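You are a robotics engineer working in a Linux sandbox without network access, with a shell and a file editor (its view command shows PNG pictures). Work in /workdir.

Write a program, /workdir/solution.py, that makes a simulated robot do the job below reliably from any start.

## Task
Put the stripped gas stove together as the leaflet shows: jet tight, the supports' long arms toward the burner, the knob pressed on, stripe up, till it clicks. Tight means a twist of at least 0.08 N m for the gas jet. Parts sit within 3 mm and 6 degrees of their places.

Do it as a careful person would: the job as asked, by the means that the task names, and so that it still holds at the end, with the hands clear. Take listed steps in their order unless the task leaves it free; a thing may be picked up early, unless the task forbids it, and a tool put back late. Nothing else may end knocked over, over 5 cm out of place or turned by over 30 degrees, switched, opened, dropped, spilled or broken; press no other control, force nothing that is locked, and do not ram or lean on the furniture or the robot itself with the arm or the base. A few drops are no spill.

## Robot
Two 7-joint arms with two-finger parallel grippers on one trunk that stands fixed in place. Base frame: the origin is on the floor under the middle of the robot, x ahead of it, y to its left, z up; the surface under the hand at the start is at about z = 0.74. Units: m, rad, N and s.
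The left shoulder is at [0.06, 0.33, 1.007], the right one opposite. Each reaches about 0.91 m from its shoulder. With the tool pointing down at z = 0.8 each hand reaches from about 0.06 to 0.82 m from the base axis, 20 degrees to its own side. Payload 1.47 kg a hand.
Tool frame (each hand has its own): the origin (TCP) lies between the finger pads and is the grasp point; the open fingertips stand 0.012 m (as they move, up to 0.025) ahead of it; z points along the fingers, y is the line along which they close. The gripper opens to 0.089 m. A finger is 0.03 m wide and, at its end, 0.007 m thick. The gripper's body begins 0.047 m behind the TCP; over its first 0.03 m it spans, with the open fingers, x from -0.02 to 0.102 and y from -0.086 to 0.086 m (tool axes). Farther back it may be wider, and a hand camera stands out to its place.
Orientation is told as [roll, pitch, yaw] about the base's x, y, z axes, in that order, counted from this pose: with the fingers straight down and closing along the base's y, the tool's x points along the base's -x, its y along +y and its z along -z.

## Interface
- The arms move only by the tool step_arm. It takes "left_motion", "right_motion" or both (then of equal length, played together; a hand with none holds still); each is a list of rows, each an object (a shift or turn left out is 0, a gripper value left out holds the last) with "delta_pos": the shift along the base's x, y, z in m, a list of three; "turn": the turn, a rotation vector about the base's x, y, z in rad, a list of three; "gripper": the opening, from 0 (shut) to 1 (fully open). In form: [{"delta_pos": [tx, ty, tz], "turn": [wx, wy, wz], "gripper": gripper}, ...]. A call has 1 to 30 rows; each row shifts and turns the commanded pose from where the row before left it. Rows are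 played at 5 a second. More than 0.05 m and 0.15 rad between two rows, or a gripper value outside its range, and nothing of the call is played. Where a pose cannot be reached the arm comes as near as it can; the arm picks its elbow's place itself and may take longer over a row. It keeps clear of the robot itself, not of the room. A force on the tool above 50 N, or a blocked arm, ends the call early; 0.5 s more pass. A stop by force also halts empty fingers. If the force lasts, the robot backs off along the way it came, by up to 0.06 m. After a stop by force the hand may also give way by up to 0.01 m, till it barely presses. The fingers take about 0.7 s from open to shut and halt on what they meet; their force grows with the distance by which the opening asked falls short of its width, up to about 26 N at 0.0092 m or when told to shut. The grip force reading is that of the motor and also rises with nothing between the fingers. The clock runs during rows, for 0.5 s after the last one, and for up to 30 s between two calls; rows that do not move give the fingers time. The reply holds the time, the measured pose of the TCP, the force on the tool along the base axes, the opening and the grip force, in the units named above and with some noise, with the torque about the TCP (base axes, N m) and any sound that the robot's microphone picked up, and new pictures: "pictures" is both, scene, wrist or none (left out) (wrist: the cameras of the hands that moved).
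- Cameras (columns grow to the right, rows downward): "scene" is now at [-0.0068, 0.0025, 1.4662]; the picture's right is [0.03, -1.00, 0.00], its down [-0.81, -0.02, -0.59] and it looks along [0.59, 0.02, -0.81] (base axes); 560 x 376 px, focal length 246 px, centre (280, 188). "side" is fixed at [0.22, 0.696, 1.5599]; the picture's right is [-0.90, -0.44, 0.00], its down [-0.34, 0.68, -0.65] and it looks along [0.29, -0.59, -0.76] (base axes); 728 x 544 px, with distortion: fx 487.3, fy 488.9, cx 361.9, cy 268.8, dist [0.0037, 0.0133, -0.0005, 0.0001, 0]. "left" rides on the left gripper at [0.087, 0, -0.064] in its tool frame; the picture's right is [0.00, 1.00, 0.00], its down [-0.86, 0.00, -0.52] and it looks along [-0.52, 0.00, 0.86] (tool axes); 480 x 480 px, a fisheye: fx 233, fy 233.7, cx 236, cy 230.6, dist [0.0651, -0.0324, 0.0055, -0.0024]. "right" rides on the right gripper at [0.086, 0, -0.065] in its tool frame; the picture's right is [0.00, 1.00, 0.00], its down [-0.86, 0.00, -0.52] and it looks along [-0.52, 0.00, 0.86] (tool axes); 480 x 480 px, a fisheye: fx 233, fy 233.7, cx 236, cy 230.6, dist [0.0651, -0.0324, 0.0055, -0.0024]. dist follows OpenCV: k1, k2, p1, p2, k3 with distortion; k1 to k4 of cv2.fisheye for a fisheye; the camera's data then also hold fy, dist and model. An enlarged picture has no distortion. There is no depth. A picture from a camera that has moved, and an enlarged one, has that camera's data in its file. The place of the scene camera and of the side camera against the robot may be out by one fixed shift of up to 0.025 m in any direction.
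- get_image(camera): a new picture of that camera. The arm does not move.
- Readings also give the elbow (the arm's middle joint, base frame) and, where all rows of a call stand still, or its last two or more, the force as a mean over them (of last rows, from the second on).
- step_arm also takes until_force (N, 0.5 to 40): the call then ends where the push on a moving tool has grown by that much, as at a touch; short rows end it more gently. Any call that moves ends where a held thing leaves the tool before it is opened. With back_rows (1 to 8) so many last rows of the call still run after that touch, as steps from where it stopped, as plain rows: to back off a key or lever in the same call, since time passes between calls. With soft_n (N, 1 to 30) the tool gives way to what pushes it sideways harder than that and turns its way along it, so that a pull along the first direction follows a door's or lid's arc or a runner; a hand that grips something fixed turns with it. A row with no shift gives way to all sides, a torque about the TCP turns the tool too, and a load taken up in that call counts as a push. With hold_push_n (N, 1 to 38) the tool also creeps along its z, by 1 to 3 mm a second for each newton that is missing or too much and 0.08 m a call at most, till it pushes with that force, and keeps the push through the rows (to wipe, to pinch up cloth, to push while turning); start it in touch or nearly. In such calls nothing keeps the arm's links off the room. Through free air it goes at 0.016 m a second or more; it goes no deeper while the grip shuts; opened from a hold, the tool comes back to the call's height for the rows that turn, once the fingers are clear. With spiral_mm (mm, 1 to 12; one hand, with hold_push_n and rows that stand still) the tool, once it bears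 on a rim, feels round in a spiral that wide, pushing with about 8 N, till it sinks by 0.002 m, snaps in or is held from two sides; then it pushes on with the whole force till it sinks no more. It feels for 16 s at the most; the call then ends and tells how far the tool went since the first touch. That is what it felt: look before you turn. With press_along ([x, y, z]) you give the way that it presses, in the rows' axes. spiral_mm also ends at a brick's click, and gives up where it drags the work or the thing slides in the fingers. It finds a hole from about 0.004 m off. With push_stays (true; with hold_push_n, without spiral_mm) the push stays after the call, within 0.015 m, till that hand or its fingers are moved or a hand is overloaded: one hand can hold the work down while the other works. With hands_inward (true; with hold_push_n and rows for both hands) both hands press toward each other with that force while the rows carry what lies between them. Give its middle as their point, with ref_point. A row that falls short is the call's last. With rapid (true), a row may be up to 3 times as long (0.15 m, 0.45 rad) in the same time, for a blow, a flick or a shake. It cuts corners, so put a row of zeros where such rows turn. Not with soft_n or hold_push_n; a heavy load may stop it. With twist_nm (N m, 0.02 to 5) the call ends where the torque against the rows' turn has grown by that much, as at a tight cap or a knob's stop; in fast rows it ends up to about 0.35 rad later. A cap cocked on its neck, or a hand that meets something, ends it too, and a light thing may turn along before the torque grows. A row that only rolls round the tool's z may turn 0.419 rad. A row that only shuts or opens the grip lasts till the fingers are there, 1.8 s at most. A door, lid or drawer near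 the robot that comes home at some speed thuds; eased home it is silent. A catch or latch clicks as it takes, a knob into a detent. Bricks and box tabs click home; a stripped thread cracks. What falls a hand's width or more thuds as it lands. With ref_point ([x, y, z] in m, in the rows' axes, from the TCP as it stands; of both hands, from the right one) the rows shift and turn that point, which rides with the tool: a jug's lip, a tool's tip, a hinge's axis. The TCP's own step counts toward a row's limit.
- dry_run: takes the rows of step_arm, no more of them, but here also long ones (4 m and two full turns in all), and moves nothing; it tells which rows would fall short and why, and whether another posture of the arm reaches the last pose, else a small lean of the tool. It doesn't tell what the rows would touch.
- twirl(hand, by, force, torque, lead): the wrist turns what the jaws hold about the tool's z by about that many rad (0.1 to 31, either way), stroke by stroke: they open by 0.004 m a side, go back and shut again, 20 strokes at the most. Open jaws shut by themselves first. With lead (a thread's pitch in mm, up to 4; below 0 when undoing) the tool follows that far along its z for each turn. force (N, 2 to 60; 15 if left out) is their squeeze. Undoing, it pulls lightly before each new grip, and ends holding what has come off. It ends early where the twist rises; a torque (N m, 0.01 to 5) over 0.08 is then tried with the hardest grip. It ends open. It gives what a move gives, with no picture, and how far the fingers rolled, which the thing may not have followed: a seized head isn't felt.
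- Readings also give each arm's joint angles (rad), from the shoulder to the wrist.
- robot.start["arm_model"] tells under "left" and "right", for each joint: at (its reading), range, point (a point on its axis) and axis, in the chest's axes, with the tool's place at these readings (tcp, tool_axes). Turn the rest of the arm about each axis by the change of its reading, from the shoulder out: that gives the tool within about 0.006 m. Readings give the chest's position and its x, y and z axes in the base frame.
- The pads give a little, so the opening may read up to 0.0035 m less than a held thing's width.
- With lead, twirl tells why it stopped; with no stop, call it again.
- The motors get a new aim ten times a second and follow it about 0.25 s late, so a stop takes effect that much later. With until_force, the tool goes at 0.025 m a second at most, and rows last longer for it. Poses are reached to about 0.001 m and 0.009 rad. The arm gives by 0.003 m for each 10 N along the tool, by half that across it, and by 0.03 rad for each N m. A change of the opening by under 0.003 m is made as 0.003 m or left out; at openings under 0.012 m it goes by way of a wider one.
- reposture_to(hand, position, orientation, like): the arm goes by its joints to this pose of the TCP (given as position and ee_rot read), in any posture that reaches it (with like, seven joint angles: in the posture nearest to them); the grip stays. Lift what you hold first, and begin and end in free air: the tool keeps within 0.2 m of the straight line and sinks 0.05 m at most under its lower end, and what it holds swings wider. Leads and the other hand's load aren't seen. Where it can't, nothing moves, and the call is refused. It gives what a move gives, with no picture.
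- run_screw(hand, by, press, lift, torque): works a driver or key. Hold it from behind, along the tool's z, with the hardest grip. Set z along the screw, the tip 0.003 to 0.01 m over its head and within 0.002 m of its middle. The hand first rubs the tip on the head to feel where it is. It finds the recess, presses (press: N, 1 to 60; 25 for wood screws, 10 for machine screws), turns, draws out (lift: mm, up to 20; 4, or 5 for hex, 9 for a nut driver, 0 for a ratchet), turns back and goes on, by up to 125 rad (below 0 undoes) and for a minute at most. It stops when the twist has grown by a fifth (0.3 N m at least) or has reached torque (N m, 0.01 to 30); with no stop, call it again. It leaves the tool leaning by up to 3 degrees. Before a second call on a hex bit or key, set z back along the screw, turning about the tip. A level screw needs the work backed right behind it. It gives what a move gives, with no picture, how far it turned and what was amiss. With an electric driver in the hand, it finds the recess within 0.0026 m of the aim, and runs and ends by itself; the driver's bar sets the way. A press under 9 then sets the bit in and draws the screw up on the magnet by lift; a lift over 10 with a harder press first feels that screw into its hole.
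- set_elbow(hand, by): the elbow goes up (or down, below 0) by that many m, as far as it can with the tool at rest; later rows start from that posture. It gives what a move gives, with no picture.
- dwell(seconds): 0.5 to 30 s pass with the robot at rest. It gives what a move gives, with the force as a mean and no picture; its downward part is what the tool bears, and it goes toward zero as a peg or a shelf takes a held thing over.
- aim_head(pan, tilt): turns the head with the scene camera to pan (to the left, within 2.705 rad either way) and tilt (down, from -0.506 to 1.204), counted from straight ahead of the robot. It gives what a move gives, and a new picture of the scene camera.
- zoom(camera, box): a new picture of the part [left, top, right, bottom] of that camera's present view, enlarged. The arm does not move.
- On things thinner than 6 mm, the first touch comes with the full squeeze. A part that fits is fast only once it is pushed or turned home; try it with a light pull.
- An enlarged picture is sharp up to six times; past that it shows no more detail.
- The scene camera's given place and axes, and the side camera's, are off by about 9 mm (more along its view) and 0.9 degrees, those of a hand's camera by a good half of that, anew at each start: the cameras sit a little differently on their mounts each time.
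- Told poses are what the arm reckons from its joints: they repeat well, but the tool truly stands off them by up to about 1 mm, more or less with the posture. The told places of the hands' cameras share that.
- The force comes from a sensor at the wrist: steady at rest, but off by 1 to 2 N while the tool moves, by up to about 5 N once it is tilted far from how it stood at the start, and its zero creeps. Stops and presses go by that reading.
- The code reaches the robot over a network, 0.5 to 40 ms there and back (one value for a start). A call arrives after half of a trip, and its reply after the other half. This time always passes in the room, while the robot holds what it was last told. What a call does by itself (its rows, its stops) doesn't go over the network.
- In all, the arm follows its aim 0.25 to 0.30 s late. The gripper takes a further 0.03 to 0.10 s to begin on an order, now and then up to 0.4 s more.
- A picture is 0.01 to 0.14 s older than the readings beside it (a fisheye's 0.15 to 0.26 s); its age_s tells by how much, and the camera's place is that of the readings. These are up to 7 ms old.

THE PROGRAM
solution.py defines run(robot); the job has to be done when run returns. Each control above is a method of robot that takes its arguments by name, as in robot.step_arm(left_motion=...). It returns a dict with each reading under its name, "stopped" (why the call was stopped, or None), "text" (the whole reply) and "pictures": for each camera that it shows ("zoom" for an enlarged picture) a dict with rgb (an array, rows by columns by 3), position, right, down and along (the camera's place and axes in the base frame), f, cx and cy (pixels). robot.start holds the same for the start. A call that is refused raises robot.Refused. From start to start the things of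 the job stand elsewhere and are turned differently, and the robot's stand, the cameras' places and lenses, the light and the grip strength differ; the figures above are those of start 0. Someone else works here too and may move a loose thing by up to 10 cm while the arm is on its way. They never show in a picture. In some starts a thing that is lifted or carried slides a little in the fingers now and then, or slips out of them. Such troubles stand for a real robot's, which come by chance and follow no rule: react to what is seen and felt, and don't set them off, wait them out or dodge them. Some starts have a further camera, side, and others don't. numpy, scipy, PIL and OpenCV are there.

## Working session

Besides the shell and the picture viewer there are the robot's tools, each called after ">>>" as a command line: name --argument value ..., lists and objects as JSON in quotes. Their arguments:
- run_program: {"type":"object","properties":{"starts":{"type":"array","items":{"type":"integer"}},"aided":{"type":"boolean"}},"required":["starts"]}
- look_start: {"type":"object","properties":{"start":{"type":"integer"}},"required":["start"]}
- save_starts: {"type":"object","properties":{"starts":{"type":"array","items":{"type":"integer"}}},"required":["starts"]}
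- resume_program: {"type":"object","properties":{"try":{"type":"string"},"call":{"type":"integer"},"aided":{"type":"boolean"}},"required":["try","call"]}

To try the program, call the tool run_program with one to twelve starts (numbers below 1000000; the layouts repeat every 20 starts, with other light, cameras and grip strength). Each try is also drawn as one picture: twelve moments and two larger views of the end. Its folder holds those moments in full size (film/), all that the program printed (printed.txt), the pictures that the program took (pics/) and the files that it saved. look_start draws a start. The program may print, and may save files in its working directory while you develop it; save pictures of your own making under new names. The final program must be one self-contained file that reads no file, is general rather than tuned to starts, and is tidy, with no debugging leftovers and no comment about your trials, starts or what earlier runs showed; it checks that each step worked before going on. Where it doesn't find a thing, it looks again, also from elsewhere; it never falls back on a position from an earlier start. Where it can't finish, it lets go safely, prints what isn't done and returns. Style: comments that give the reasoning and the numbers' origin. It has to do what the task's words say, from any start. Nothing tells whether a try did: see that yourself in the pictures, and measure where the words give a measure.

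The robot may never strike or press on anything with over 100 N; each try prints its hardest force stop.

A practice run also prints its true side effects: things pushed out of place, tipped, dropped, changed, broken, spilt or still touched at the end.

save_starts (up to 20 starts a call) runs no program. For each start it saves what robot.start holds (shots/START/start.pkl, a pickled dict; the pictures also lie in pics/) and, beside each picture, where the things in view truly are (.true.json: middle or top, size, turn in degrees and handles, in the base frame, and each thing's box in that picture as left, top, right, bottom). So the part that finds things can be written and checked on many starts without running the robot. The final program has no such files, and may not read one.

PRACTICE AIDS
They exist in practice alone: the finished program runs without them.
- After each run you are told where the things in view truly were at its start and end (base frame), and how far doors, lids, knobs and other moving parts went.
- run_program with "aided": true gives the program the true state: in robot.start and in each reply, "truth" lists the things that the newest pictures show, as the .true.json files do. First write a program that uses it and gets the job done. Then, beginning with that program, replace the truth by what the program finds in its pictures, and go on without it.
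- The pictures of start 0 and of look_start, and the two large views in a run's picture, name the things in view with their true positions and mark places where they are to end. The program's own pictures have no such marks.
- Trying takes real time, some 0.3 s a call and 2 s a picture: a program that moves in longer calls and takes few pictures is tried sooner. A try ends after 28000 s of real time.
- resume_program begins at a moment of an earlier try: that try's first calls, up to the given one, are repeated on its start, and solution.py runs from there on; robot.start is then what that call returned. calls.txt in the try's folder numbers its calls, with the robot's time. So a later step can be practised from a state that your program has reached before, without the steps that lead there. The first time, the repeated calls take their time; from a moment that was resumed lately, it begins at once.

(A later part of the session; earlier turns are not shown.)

View /workdir/view/m.png

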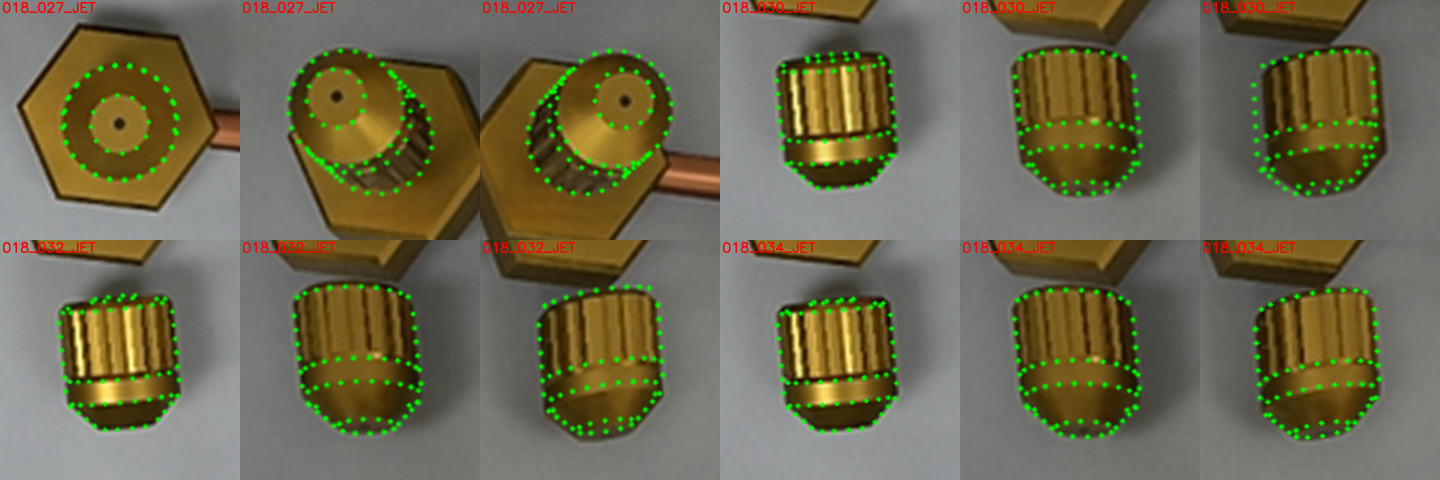

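```bash
cd /workdir; ls; wc -l src/*; cat dev/mk.sh dev/mkdev.sh; cat src/a_geom.py
```

```text
dev
pics
runs
shots
solution.py
src
src_v1
src_v2
src_v3
start0
truth_all.txt
view
  273 src/a_geom.py
   71 src/b1_colour.py
  154 src/b2_parts.py
  100 src/b3_fallen.py
  262 src/b_vision.py
  194 src/c_arm.py
  268 src/d_bench.py
  336 src/e_hands.py
  194 src/f_job.py
 1852 total
#!/bin/bash
cd /workdir; cat src/a_geom.py src/b_vision.py src/b1_colour.py src/b2_parts.py src/b3_fallen.py src/c_arm.py src/d_bench.py src/e_hands.py "$@" > solution.py
python3 -c "import ast;ast.parse(open('/workdir/solution.py').read())"; python3 -m pyflakes solution.py 2>/dev/null | head
#!/bin/bash
/workdir/dev/mk.sh src/f_job.py dev/h2.py dev/h.py dev/j2.py "$@"
import collections
import copy
import itertools
import math
import operator
from functools import cached_property

import cv2
import numpy as np
from scipy.spatial.transform import Rotation

MM = 0.001
X, Y, Z = np.eye(3)


# ---------------------------------------------------------------------------
# Frames: a pose is a 4 x 4 matrix, in metres.
# ---------------------------------------------------------------------------

def frame(rotation=None, origin=(0, 0, 0)):
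    pose = np.eye(4)
    if rotation is not None:
        pose[:3, :3] = rotation
    pose[:3, 3] = origin
    return pose


def shift(x=0.0, y=0.0, z=0.0):
    return frame(origin=(x, y, z))


def turn(vector):
    return frame(Rotation.from_rotvec(vector).as_matrix())


def flat(x, y, z, yaw=0.0):
    """The pose of something that stands upright."""
    return shift(x, y, z) @ turn(Z * yaw)


def inverse(pose):
    return frame(pose[:3, :3].T, -pose[:3, :3].T @ pose[:3, 3])


def apply(pose, points):
    return np.asarray(points) @ pose[:3, :3].T + pose[:3, 3]


def moved(pose, by):
    """The pose shifted along the base's axes."""
    return frame(origin=by) @ pose


def unit(vectors):
    return vectors / np.maximum(np.linalg.norm(vectors, axis=-1, keepdims=True), 1e-12)


def wrap(angle):
    return (angle + math.pi) % math.tau - math.pi


def yaw_of(pose):
    return math.atan2(pose[1, 0], pose[0, 0])


def turn_between(a, b):
    """The rotation vector, in base axes, that takes pose a to pose b."""
    return Rotation.from_matrix(b[:3, :3] @ a[:3, :3].T).as_rotvec()


def gap(a, b):
    """Distance and angle between two poses."""
    return np.linalg.norm(a[:3, 3] - b[:3, 3]), np.linalg.norm(turn_between(a, b))


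def angle_between(a, b):
    return math.acos(np.clip(unit(a) @ unit(b), -1, 1))


def facing(direction, origin=(0, 0, 0)):
    """A pose whose z axis points that way."""
    z = unit(direction)
    x = unit(np.cross(np.eye(3)[np.abs(z).argmin()], z))
    return frame(np.array([x, np.cross(z, x), z]).T, origin)


def between(a, b, steps):
    """Poses along the straight line from a to b."""
    spin = turn_between(a, b)
    return [frame((turn(spin * s) @ a)[:3, :3], a[:3, 3] * (1 - s) + b[:3, 3] * s) for s in steps]


DOWN = frame(np.diag([-1.0, 1.0, -1.0]))  # the tool at roll = pitch = yaw = 0


# ---------------------------------------------------------------------------
# Kinematics, from the arm model that the robot gives at the start.
# ---------------------------------------------------------------------------

class Chain:
    def __init__(self, start, side):
        model = start["arm_model"][side]
        chest = frame(np.transpose(start["chest axes"]), start["chest position"])
        self.rest = np.array(model["at"])
        self.low, self.high = np.transpose(model["range"])
        self.axes = unit(np.array(model["axis"]) @ chest[:3, :3].T)
        self.points = apply(chest, model["point"])
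        self.tool = chest @ frame(np.transpose(model["tool_axes"]), model["tcp"])
        self.shoulder = self.points[0]

    def forward(self, q):
        """Tool poses, joint axes and joint points for n postures."""
        link = np.tile(np.eye(4), (len(q), 1, 1))
        axes, points = [], []
        for axis, point, angle in zip(self.axes, self.points, (q - self.rest).T):
            axes.append(link[:, :3, :3] @ axis)
            points.append(link[:, :3, :3] @ point + link[:, :3, 3])
            step = np.tile(np.eye(4), (len(q), 1, 1))
            step[:, :3, :3] = Rotation.from_rotvec(angle[:, None] * axis).as_matrix()
            step[:, :3, 3] = point - step[:, :3, :3] @ point
            link = link @ step
        return link @ self.tool, np.stack(axes, 1), np.stack(points, 1)

    def solve(self, poses):
        """Elbow-up postures for these tool poses, and whether each is in comfortable reach."""
        poses = np.asarray(poses)
        aim = poses[:, :3, 3] - 0.2 * poses[:, :3, 2] - self.shoulder
        q = np.tile([0, 0.3, 0, 1.8, 0, 1.5, 0], (len(poses), 1)).astype(float)
        q[:, 0] = np.arctan2(aim[:, 1], aim[:, 0]) * self.axes[0, 2]
        for step in range(30):
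            tool, axes, points = self.forward(q)
            spin = Rotation.from_matrix(poses[:, :3, :3] @ tool[:, :3, :3].transpose(0, 2, 1))
            if step == 0:
                # Start the last joint on the side of its 350 degree range that the pose needs.
                quat = spin.as_quat()
                q[:, 6] = wrap(2 * np.arctan2((quat[:, :3] * axes[:, 6]).sum(1), quat[:, 3]))
                continue
            error = np.hstack([poses[:, :3, 3] - tool[:, :3, 3], 0.3 * spin.as_rotvec()])
            jacobian = np.concatenate([np.cross(axes, tool[:, None, :3, 3] - points), 0.3 * axes], 2)
            # The spare freedom keeps the elbow up (joint 3 at zero), and swings it
            # aside only where the last joint would come near its stop.
            over = q[:, 6] - np.clip(q[:, 6], -2.68, 2.68)
            weight = np.full(q.shape, 0.02)
            weight[:, 2], weight[:, 6] = 0.05, 0.02 + 1.0 * (over != 0)
            wish = np.zeros_like(q)
            wish[:, 2], wish[:, 6] = -0.03 * q[:, 2], -over
            normal = jacobian @ jacobian.transpose(0, 2, 1) + 0.01 * weight[:, None] * np.eye(7)
            pull = (jacobian @ error[..., None])[..., 0] + 0.01 * wish * (step < 24)
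            change = np.linalg.solve(normal, pull[..., None])[..., 0]
            q += change / np.maximum(1, np.abs(change).max(1, keepdims=True) / 0.4)
        margin = [0.25, 0.25, 0.25, 0.08, 0.25, 0.25, 0.25]
        inside = ((q > self.low + margin) & (q < self.high - margin)).all(1)
        return q, inside & (np.linalg.norm(error, axis=1) < MM) & (q[:, 3] > 0.7)


# ---------------------------------------------------------------------------
# Room for the hand: things are blocks, the hand and forearm a cloud of balls.
# ---------------------------------------------------------------------------

class Block:
    """An upright box in a thing's frame, from limits in mm; round makes it a cylinder."""

    def __init__(self, xs, ys, zs, round=False, pose=None):
        limits = np.array([xs, ys, zs]) * MM
        self.pose = (np.eye(4) if pose is None else pose) @ frame(origin=limits.mean(1))
        self.half = np.abs(limits[:, 1] - limits[:, 0]) / 2
        self.corner = self.half[:2].min() if round else 0.0

    def at(self, pose):
        block = copy.copy(self)
        block.pose = pose @ self.pose
        return block

    def distance(self, points):
        out = np.abs((points - self.pose[:3, 3]) @ self.pose[:3, :3]) - self.half
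        x, y = out[..., 0] + self.corner, out[..., 1] + self.corner
        side = np.hypot(np.maximum(x, 0), np.maximum(y, 0)) + np.minimum(np.maximum(x, y), 0) - self.corner
        top = out[..., 2]
        return np.hypot(np.maximum(side, 0), np.maximum(top, 0)) + np.minimum(np.maximum(side, top), 0)

    def balls(self, pitch):
        """Points on its faces, as balls of no radius."""
        ticks = [np.linspace(-1, 1, 1 + math.ceil(2 * h / pitch)) for h in self.half]
        grid = np.stack(np.meshgrid(*ticks), -1).reshape(-1, 3)
        grid = grid[np.abs(grid).max(1) == 1]
        if self.corner:
            grid[:, :2] /= np.maximum(1, np.hypot(grid[:, 0], grid[:, 1]))[:, None]
        return np.c_[apply(self.pose, grid * self.half), np.zeros(len(grid))]

    def hides(self, eye, points, margin):
        """Whether the lines of sight from the eye to the points pass through it, grown by the margin."""
        start = (eye - self.pose[:3, 3]) @ self.pose[:3, :3]
        way = (points - eye) @ self.pose[:3, :3] + 1e-9
        near, far = (-self.half - margin - start) / way, (self.half + margin - start) / way
        enter, leave = np.minimum(near, far).max(-1), np.maximum(near, far).min(-1)
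        if self.corner:
            a, b = (way[..., :2] ** 2).sum(-1), way[..., :2] @ start[:2]
            root = np.sqrt(np.maximum(b * b - a * (start[:2] @ start[:2] - (self.corner + margin) ** 2), 0))
            enter, leave = np.maximum(enter, (-b - root) / a), np.minimum(leave, (-b + root) / a)
        return (enter < leave) & (enter < 1) & (leave > 0)

    def flanks(self, eye):
        """The two straight edges of a cylinder's outline, as seen from the eye; a cone may show none."""
        x, y, z = apply(inverse(self.pose), eye)
        cosine = (self.corner + self.flare * (self.half[2] - z)) / math.hypot(x, y, 1e-9)
        depths = np.linspace(0.25, 1.75, int(np.clip(self.half[2] / MM, 4, 16))) * self.half[2]
        edges = []
        for side in (-1, 1) if abs(cosine) < 1 else ():
            out = turn(Z * (math.atan2(y, x) + side * math.acos(cosine)))[:3, 0]
            down = self.flare * out - Z
            edges += [[*self.corner * out + self.half[2] * Z + depth * down, *unit(down)] for depth in depths]
        return placed(self.pose, np.reshape(edges, (-1, 6)))


def cylinder(radius, zs, x=0.0, y=0.0, flare=0.0):
    """With a flare, its outline is that of a cone that widens downward at this slope."""
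    block = Block((x - radius, x + radius), (y - radius, y + radius), zs, round=True)
    block.flare = flare
    return block


OPEN = 88.8 * MM


def tip_lead(opening):
    """How far the fingertips stand ahead of the TCP: they swing on 55 mm links, which
    gives the stated 12 mm when open and 25 mm at the most."""
    return math.sqrt((55 * MM) ** 2 - (opening / 2 - 8.9 * MM) ** 2) - 30 * MM


def finger_blocks(opening):
    """Plates, their ribs and the knuckles, in the tool's frame."""
    h, tip = opening / 2 / MM, tip_lead(opening) / MM
    blocks = []
    for s in (-1, 1):
        blocks += [Block((-15.5, 15.5), (s * h, s * (h + 7.7)), (tip - 44, tip)),
                   Block((-8, 8), (s * h, s * (h + 14)), (tip - 44, tip - 16)),
                   Block((-19, 19), (s * (h + 1), s * (h + 24)), (tip - 62, tip - 42)),
                   Block((-20, 20), (s * (h / 2), s * (h + 42)), (-80, tip - 60))]
    return blocks


BODY = [Block((-20, 102), (-45, 45), (-77, -47)), Block((-45, 102), (-55, 55), (-125, -70))]
PALM = Block((-40, 32), (-48, 48), (-130, -47))  # the part of the body that the camera sees
WRIST = cylinder(55, (-320, -110))
FOREARM = 65 * MM  # its radius


def hand_balls(opening):
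    """The gripper with its camera and wrist, in the tool's frame."""
    fingers = [block.balls(5 * MM if i % 4 < 2 else 12 * MM) for i, block in enumerate(finger_blocks(opening))]
    wrist = [(0, 0, z, 0.055) for z in np.arange(-0.13, -0.3, -0.03)]
    return np.vstack(fingers + [block.balls(25 * MM) for block in BODY] + [wrist])


def clearance(balls, blocks):
    """For n clouds of balls (x, y, z, radius), the distance to each block, up to 50 mm."""
    room = np.full((len(balls), len(blocks)), 0.05)
    reach = 0.05 + balls[..., 3:]
    low, high = (balls[..., :3] - reach).min(1), (balls[..., :3] + reach).max(1)
    for k, block in enumerate(blocks):
        span = np.abs(block.pose[:3, :3]) @ block.half
        near = ((block.pose[:3, 3] + span > low) & (block.pose[:3, 3] - span < high)).all(1)
        if near.any():
            room[near, k] = np.minimum(0.05, (block.distance(balls[near, :, :3]) - balls[near, :, 3]).min(1))
    return room


def carried(poses, balls):
    """The cloud of balls at each of n poses."""
    poses = np.asarray(poses)
    points = balls[:, :3] @ poses[:, :3, :3].transpose(0, 2, 1) + poses[:, None, :3, 3]
    return np.concatenate([points, np.broadcast_to(balls[:, 3:], (*points.shape[:2], 1))], 2)
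```

```bash
cd /workdir; cat src/b_vision.py src/b1_colour.py
```

```text
# ---------------------------------------------------------------------------
# Seeing: a shape is a set of edges, matched to the edges of a picture.
# Edges are rows of (point, tangent); they are written down in mm.
# ---------------------------------------------------------------------------

def ring(radius, z, x=0.0, y=0.0):
    a = np.linspace(0, math.tau, int(np.clip(3 * radius, 12, 48)), endpoint=False)
    points = np.c_[x + radius * np.cos(a), y + radius * np.sin(a), z + 0 * a]
    return np.c_[points * MM, -np.sin(a), np.cos(a), 0 * a]


def line(*corners):
    """Edges from corner to corner, sampled clear of the rounded corners."""
    rows = []
    for a, b in zip(np.array(corners[:-1], float), np.array(corners[1:], float)):
        length = np.linalg.norm(b - a)
        trim = min(0.3, 0.06 + 1.2 / length)
        for s in np.linspace(trim, 1 - trim, int(np.clip(1.4 * math.sqrt(length), 3, 18))):
            rows.append([*(a + (b - a) * s) * MM, *(b - a) / length])
    return np.array(rows)


def rectangle(xs, ys, z):
    return line(*[(xs[i], ys[j], z) for i, j in ((0, 0), (1, 0), (1, 1), (0, 1), (0, 0))])


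def placed(pose, edges):
    return np.c_[apply(pose, edges[:, :3]), edges[:, 3:] @ pose[:3, :3].T]


class Shape:
    """Edges; solids that hide some of them; cylinders whose flanks show; and spots of known colour."""

    def __init__(self, edges, solids=(), flanks=(), spots=None):
        self.edges, self.solids, self.flanks = np.vstack(edges), list(solids), list(flanks)
        self.spots = {colour: np.array(points) * MM for colour, points in (spots or {}).items()}
        self.middle = (self.edges[:, :3].min(0) + self.edges[:, :3].max(0)) / 2
        self.radius = np.linalg.norm(self.edges[:, :3] - self.middle, axis=1).max()

    def outline(self, pose, eye):
        """The edges, in the shape's frame, that don't point at the eye and that it doesn't itself hide."""
        eye = apply(inverse(pose), eye)
        edges = np.vstack([self.edges] + [block.flanks(eye) for block in self.flanks])
        edges = edges[np.abs((unit(edges[:, :3] - eye) * edges[:, 3:]).sum(1)) < 0.92]
        for block in self.solids + self.flanks:
            edges = edges[~block.hides(eye, edges[:, :3], -0.3 * MM)]
        return edges


class View:
    """A pinhole picture with its camera's pose; cover lists blocks that stand in its way."""

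    def __init__(self, rgb, camera, focal, centre, cover=()):
        self.rgb, self.camera, self.focal, self.cover = rgb, camera, focal, list(cover)
        self.centre = np.array(centre) - 0.5  # given from the picture's corner, not its first pixel
        self.eye = camera[:3, 3]
        self.size = np.array(rgb.shape[1::-1])
        self.valid = np.ones(rgb.shape[:2], bool)

    def unhidden(self, blocks):
        """The pixels that show something, and none of these blocks."""
        pixels = np.stack(np.meshgrid(*[np.arange(2, n, 4.0) for n in self.size]), -1)
        ends, hidden = self.eye + self.rays(pixels), np.zeros(pixels.shape[:2], bool)
        for block in blocks:
            hidden |= block.hides(self.eye, ends, 2 * MM)
        return self.valid & (cv2.resize(hidden.astype(np.uint8), self.valid.shape[::-1], interpolation=cv2.INTER_NEAREST) == 0)

    def project(self, points):
        local = (points - self.eye) @ self.camera[:3, :3]
        return self.centre + self.focal * local[..., :2] / np.maximum(local[..., 2:], MM)

    def rays(self, pixels):
        local = np.concatenate([(pixels - self.centre) / self.focal, np.ones_like(pixels[..., :1])], -1)
        return local @ self.camera[:3, :3].T

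    def shows(self, points):
        pixels = self.project(points)
        seen = ((pixels > 3) & (pixels < self.size - 4)).all(-1)
        columns, rows = (pixels * seen[:, None]).astype(int).T
        seen &= self.valid[rows, columns]
        for block in self.cover:
            seen &= ~block.hides(self.eye, points, 0.6 * MM)
        return seen

    def normals(self, edges):
        """Where the edges lie in the picture, and the directions across them."""
        pixels = self.project(edges[:, :3])
        along = unit(self.project(edges[:, :3] + 0.1 * MM * edges[:, 3:]) - pixels)
        return pixels, np.c_[-along[:, 1], along[:, 0]]

    @cached_property
    def gradient(self):
        smooth = cv2.GaussianBlur(self.rgb.astype(np.float32), (0, 0), 0.9)
        return cv2.Scharr(smooth, -1, 1, 0) / 32, cv2.Scharr(smooth, -1, 0, 1) / 32

    @cached_property
    def faint(self):
        """The weakest slope that counts as an edge: well over this picture's grain."""
        return max(1.0, 2.2 * float(np.median(np.linalg.norm(self.gradient[0][::4, ::4], axis=2))))

    def edge_pixels(self):
        """Where the picture has edges, and the bearing across them in twelfths of a half turn."""
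        gx, gy = self.gradient
        strongest = (gx * gx + gy * gy).argmax(2)[..., None]
        gx, gy = (np.take_along_axis(g, strongest, 2)[..., 0] for g in (gx, gy))
        found = cv2.Canny((16 * gx).astype(np.int16), (16 * gy).astype(np.int16),
                          16 * self.faint, 32 * self.faint, L2gradient=True) > 0
        return found & self.valid, np.arctan2(gy, gx) * 12 / math.pi

    @cached_property
    def edge_distance(self):
        """For each of 12 directions, every pixel's distance to the nearest edge that faces that way."""
        found, bearing = self.edge_pixels()
        return np.array([cv2.distanceTransform(1 - (found & (np.abs((bearing - k + 6) % 12 - 6) < 1.3)).astype(np.uint8),
                                               cv2.DIST_L2, 3) for k in range(12)])

    def forget(self, blocks, longest):
        """Leave out these blocks, and all straight edges that are longer than so many pixels."""
        keep = self.unhidden(blocks).astype(np.uint8)
        found = cv2.dilate(self.edge_pixels()[0].astype(np.uint8), np.ones((2, 2), np.uint8))
        lines = cv2.HoughLinesP(found, 1, math.pi / 720, int(0.8 * longest), minLineLength=longest, maxLineGap=3)
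        for x0, y0, x1, y1 in () if lines is None else lines[:, 0]:
            cv2.line(keep, (x0, y0), (x1, y1), 0, 3)
        self.valid = keep > 0

    def nearest_edges(self, edges, reach):
        """Look across each model edge, reach pixels either way, for the picture's edge."""
        pixels, across = self.normals(edges)
        steps = np.arange(-reach - 0.5, reach + 0.6, 0.5)
        at = (pixels[:, None] + across[:, None] * steps[:, None]).astype(np.float32)
        gx, gy = (cv2.remap(g, at[..., 0], at[..., 1], cv2.INTER_LINEAR) for g in self.gradient)
        nx, ny = across[:, 0, None, None], across[:, 1, None, None]
        slope, aslant = np.linalg.norm(gx * nx + gy * ny, axis=2), np.linalg.norm(gy * nx - gx * ny, axis=2)
        middle = slope[:, 1:-1]
        peak = (middle >= slope[:, :-2]) & (middle > slope[:, 2:]) & (middle > 1.5 * self.faint) & (middle > 2 * aslant[:, 1:-1])
        merit = peak * np.sqrt(middle) * np.exp(-1.5 * (steps[1:-1] / reach) ** 2)
        row, best = np.arange(len(edges)), merit.argmax(1)
        a, b, c = (slope[row, best + k] for k in range(3))
        offset = steps[best + 1] + 0.25 * (a - c) / np.minimum(a - 2 * b + c, -1e-6)
        return pixels + across * offset[:, None], across, merit[row, best] > 0

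    def pixel(self, point):
        """The size of a pixel at that point."""
        return max(float((point - self.eye) @ self.camera[:3, 2]), 0.02) / self.focal


def edge_scores(shape, pose, offsets, views, slack):
    """How well the outline, shifted by each offset, lies on edges: 0 to 1."""
    total, count = np.zeros(len(offsets)), np.zeros(len(offsets))
    for view in views:
        edges = placed(pose, shape.outline(pose, view.eye - offsets.mean(0)))
        for block in view.cover:
            edges = edges[~block.hides(view.eye - offsets.mean(0), edges[:, :3], MM)]
        edges = edges[::1 + len(edges) // 120]
        across = view.normals(edges + np.r_[offsets.mean(0), 0, 0, 0])[1]
        bearing = np.rint(np.arctan2(across[:, 1], across[:, 0]) * 12 / math.pi).astype(int) % 12
        pixels = np.rint(view.project(edges[:, :3] + offsets[:, None])).astype(int)
        inside = ((pixels >= 0) & (pixels < view.size)).all(2)
        pixels *= inside[..., None]
        inside &= view.valid[pixels[..., 1], pixels[..., 0]]
        reach = 1.5 + slack / view.pixel(pose[:3, 3] + offsets.mean(0))
        near = np.maximum(0, 1 - (view.edge_distance[bearing, pixels[..., 1], pixels[..., 0]] / reach) ** 2)
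        total += (near * inside).sum(1)
        count += inside.sum(1)
    return total / np.maximum(count, max(1, 0.8 * count.max()))


def grid(reach, step, axes=(X, Y)):
    ticks = np.arange(-math.ceil(reach / step), math.ceil(reach / step) + 1) * step
    return np.stack(np.meshgrid(*[ticks] * len(axes)), -1).reshape(-1, len(axes)) @ np.array(axes)


def search(shape, poses, views, reach, step, axes=(X, Y)):
    """The best match among these poses, each shifted over a grid; then again on finer grids."""
    while True:
        offsets = grid(reach, step, axes)
        scores = np.array([edge_scores(shape, pose, offsets, views, step) for pose in poses])
        which, where = np.unravel_index(scores.argmax(), scores.shape)
        best = moved(poses[which], offsets[where])
        if step < 0.7 * MM:
            return best
        poses = [moved(pose, offsets[where]) for pose in poses]
        reach, step = 1.5 * step, step / 2


def refine(shape, pose, views, spread, reach=1.2 * MM):
    """Fit the pose to the edges within reach of it. spread is how far it may be out in its three
    shifts and three turns. Returns the pose and the share of the visible outline that was found."""
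    centre = apply(pose, shape.middle)
    pivot = frame(origin=centre)

    def posed(change):
        return pivot @ shift(*change[:3]) @ turn(change[3:]) @ inverse(pivot) @ pose

    change, spread, share = np.zeros(6), np.array(spread, float), 0.0
    for scale in (1, 0.7, 0.45, 0.3, 0.2):
        matches, visible = [], 0
        for view in views:
            edges = shape.outline(posed(change), view.eye)
            edges = edges[view.shows(apply(posed(change), edges[:, :3]))]
            if len(edges):
                pixels = max(2.0, scale * reach / view.pixel(centre))
                at, across, found = view.nearest_edges(placed(posed(change), edges), pixels)
                matches.append((view, edges[found, :3], at[found], across[found]))
                visible += len(edges)
        if sum(len(match[1]) for match in matches) < 12:
            return pose, 0.0

        def misses(change):
            return np.concatenate([((view.project(apply(posed(change), points)) - at) * across).sum(1)
                                   for view, points, at, across in matches])

        for _ in range(3):
            miss = misses(change)
            slopes = np.array([(misses(change + 1e-5 * e) - miss) / 1e-5 for e in np.eye(6)])
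            # Robust weights; neighbouring samples err together, so each counts as 1.5 px unsure.
            weights = 1 / (1 + (miss / max(0.7, pixels / 4)) ** 2) / 1.5 ** 2
            change = change - np.linalg.solve(slopes * weights @ slopes.T + np.diag(spread ** -2),
                                              slopes * weights @ miss + change * spread ** -2)
        share = (np.abs(misses(change)) < 1.5).sum() / visible
    return posed(change), share


# The hand camera's drawn place in the tool's frame; it really sits up to 10 mm off.
MOUNT = frame(np.array([Y, unit(np.array([-0.856, 0, -0.517])), unit(np.array([-0.517, 0, 0.856]))]).T,
              (0.0863, 0, -0.0654))

# The open fingers' outline from that camera: the plate's outer side and end, the pad's
# end and far side, and the rib.
FINGERS = Shape([line(*[(x, side * (44.4 + y), z) for x, y, z in ends]) for side in (-1, 1) for ends in (
    ((15, 7.74, 9.5), (15, 7.74, 2)), ((15, 7.74, 2), (15, 7.74, -5)), ((15, 2, 10.9), (15, 7, 10.9)),
    ((11, 0.3, 11.4), (0, 0.3, 11.4)), ((0, 0.3, 11.4), (-11, 0.3, 11.4)),
    ((-15.2, 0.3, 7), (-15.2, 0.3, -10)), ((-15.2, 0.3, -10), (-15.2, 0.3, -26)),
    ((8, 14, -7), (8, 14, -24)))])
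FINGER_BOXES = ([85, 265, 185, 365], [295, 265, 395, 365])


def find_mount(pictures):
    """The camera's true place in the tool's frame, from enlarged pictures of the fingers."""
    views = [View(p["rgb"], MOUNT, p["f"], (p["cx"], p["cy"])) for p in pictures]
    pose = search(FINGERS, [np.eye(4)], views, 14 * MM, 2 * MM, (X, Y, Z))
    return inverse(refine(FINGERS, pose, views, [5 * MM] * 3 + [0.01] * 3)[0]) @ MOUNT


def fisheye_pixels(lens, local):
    """Where points, given in the camera's frame, fall in the hand camera's own picture."""
    radius = np.maximum(np.hypot(local[..., 0], local[..., 1]), 1e-9)
    angle = np.arctan2(radius, local[..., 2])
    bent = angle * np.polyval([*lens["dist"][::-1], 1], angle ** 2) / radius
    return np.stack([lens["cx"] + lens["f"] * local[..., 0] * bent, lens["cy"] + lens["fy"] * local[..., 1] * bent], -1)


def straightened(picture, camera, axes, focal, size, cover):
    """A fisheye picture redrawn as a pinhole camera with other axes would show it."""
    view = View(np.zeros((size, size, 3), np.uint8), frame(axes, camera[:3, 3]), focal, (size / 2, size / 2), cover)
    rays = view.rays(np.stack(np.meshgrid(np.arange(size), np.arange(size)), -1).astype(float))
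    at = (fisheye_pixels(picture, rays @ camera[:3, :3]) - 0.5).astype(np.float32)
    view.rgb = cv2.remap(picture["rgb"], at[..., 0], at[..., 1], cv2.INTER_CUBIC)
    view.valid = (np.linalg.norm(at - 240, axis=2) < 262) & (np.abs(at - 240).max(2) < 238)
    return view


# ---------------------------------------------------------------------------
# Finding a thing anywhere on the bench: its spots of known colour are slid over
# a wide picture. Colours are logs of ratios to the bench's own wood, which
# cancels each camera's brightness and cast.
# ---------------------------------------------------------------------------

COLOURS = {  # limits of: lightness, blue over red, green over red
    "wood": ((-0.8, 0.5), (-0.25, 0.2), (-0.08, 0.09)),
    "gold": ((-1.0, 0.7), (-0.4, 0.2), (-0.09, 0.1)),
    "brown": ((-2.2, -0.35), (-0.3, 0.45), (-0.4, 0.04)),
    "bench": ((-1.6, 0.5), (-0.3, 0.33), (-0.3, 0.08)),  # wood or brown
    "black": ((-5, -0.6), (-0.05, 2), (0.0, 1)),
    "grey": ((-1.2, 1.0), (0.2, 2), (0.05, 1)),
    "white": ((-0.7, 1.2), (0.12, 2), (0.02, 1)),
    "brass": ((-1.8, 0.8), (-3, -0.2), (-0.4, 0.2)),
}


def likenesses(view):
    """For each colour, how much each pixel is like it: 0 to 1."""
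    rgb = cv2.GaussianBlur(view.rgb.astype(np.float32), (0, 0), 0.7)
    # In warm light the floor and the hand look woody too, so only the bench's middle is sampled.
    points = grid(0.5, 4 * MM) * [0.6, 1, 0] + [0.6, 0, TABLE]
    columns, rows = view.project(points[view.shows(points)]).astype(int).T
    r, g, b = rgb[rows, columns].T
    woody = rgb[rows, columns][(b > 0.35 * r) & (b < 0.75 * r) & (g > 0.68 * r) & (g < 0.98 * r) & (r > 60)]
    wood = np.median(woody[woody[:, 0] >= np.percentile(woody[:, 0], 30)], 0) if len(woody) else np.full(3, 128)
    r, g, b = np.moveaxis(np.log((rgb + 6) / (wood + 6)), 2, 0)
    features = (((r + g + b) / 3, 0.3), (b - r, 0.2), (g - r, 0.08))
    return {colour: np.prod([np.clip(0.5 + np.minimum(value - low, high - value) / soft, 0, 1)
                                          for (value, soft), (low, high) in zip(features, limits)], 0)
            for colour, limits in COLOURS.items()}


def proposals(kind, view, likeness, free, count):
    """The likeliest poses, with scores, among the free pixels around the spot under the camera."""
    step = float(np.clip(kind.shape.radius / 12, 2 * MM, 4 * MM))
    half = round((0.25 + kind.shape.radius) / step)  # small things are only made out from close by
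    pad = math.ceil(max(np.hypot(*spots.T[:2]).max() for spots in kind.shape.spots.values()) / step)
    turns = 1 if kind.ways == 0 else int(np.clip(pad * 3, 24, 90)) // kind.ways
    rasters = {}

    def raster(colour, z):
        """The colour's likeness, and whether it is seen, over the level plane at that height."""
        if (colour, z) not in rasters:
            corner = np.array([*view.eye[:2] - (half + pad) * step, z])
            local = np.array([step * Y, step * X, corner - view.eye]) @ view.camera[:3, :3]
            warp = np.array([[view.focal, 0, view.centre[0]], [0, view.focal, view.centre[1]], [0, 0, 1]]) @ local.T
            rasters[colour, z] = cv2.warpPerspective(
                np.dstack([likeness[colour] * free, free]).astype(np.float32), warp, (2 * (half + pad) + 1,) * 2,
                flags=cv2.INTER_LINEAR | cv2.WARP_INVERSE_MAP)
        return rasters[colour, z]

    best, yaws = np.zeros((2, 2 * half + 1, 2 * half + 1), np.float32)
    for yaw in np.arange(turns) * math.tau / turns / max(1, kind.ways):
        score = 1.0
        for colour, spots in kind.shape.spots.items():
            total = np.zeros((*best.shape, 2), np.float32)
            for x, y, z in apply(flat(0, 0, TABLE + kind.height, yaw), spots):
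                i, j = pad + round(x / step), pad + round(y / step)
                total += raster(colour, round(z, 3))[i:i + len(best), j:j + len(best)]
            score = score * total[..., 0] / np.maximum(total[..., 1], 0.8 * len(spots))
        yaws[score > best] = yaw
        best = np.maximum(best, score)
    for _ in range(count):
        i, j = np.unravel_index(best.argmax(), best.shape)
        place = view.eye[:2] + (np.array([i, j]) - half) * step
        yield float(best[i, j]), flat(*place, TABLE + kind.height, float(yaws[i, j]))
        cv2.circle(best, (int(j), int(i)), max(6, pad // 2), 0, -1)
```

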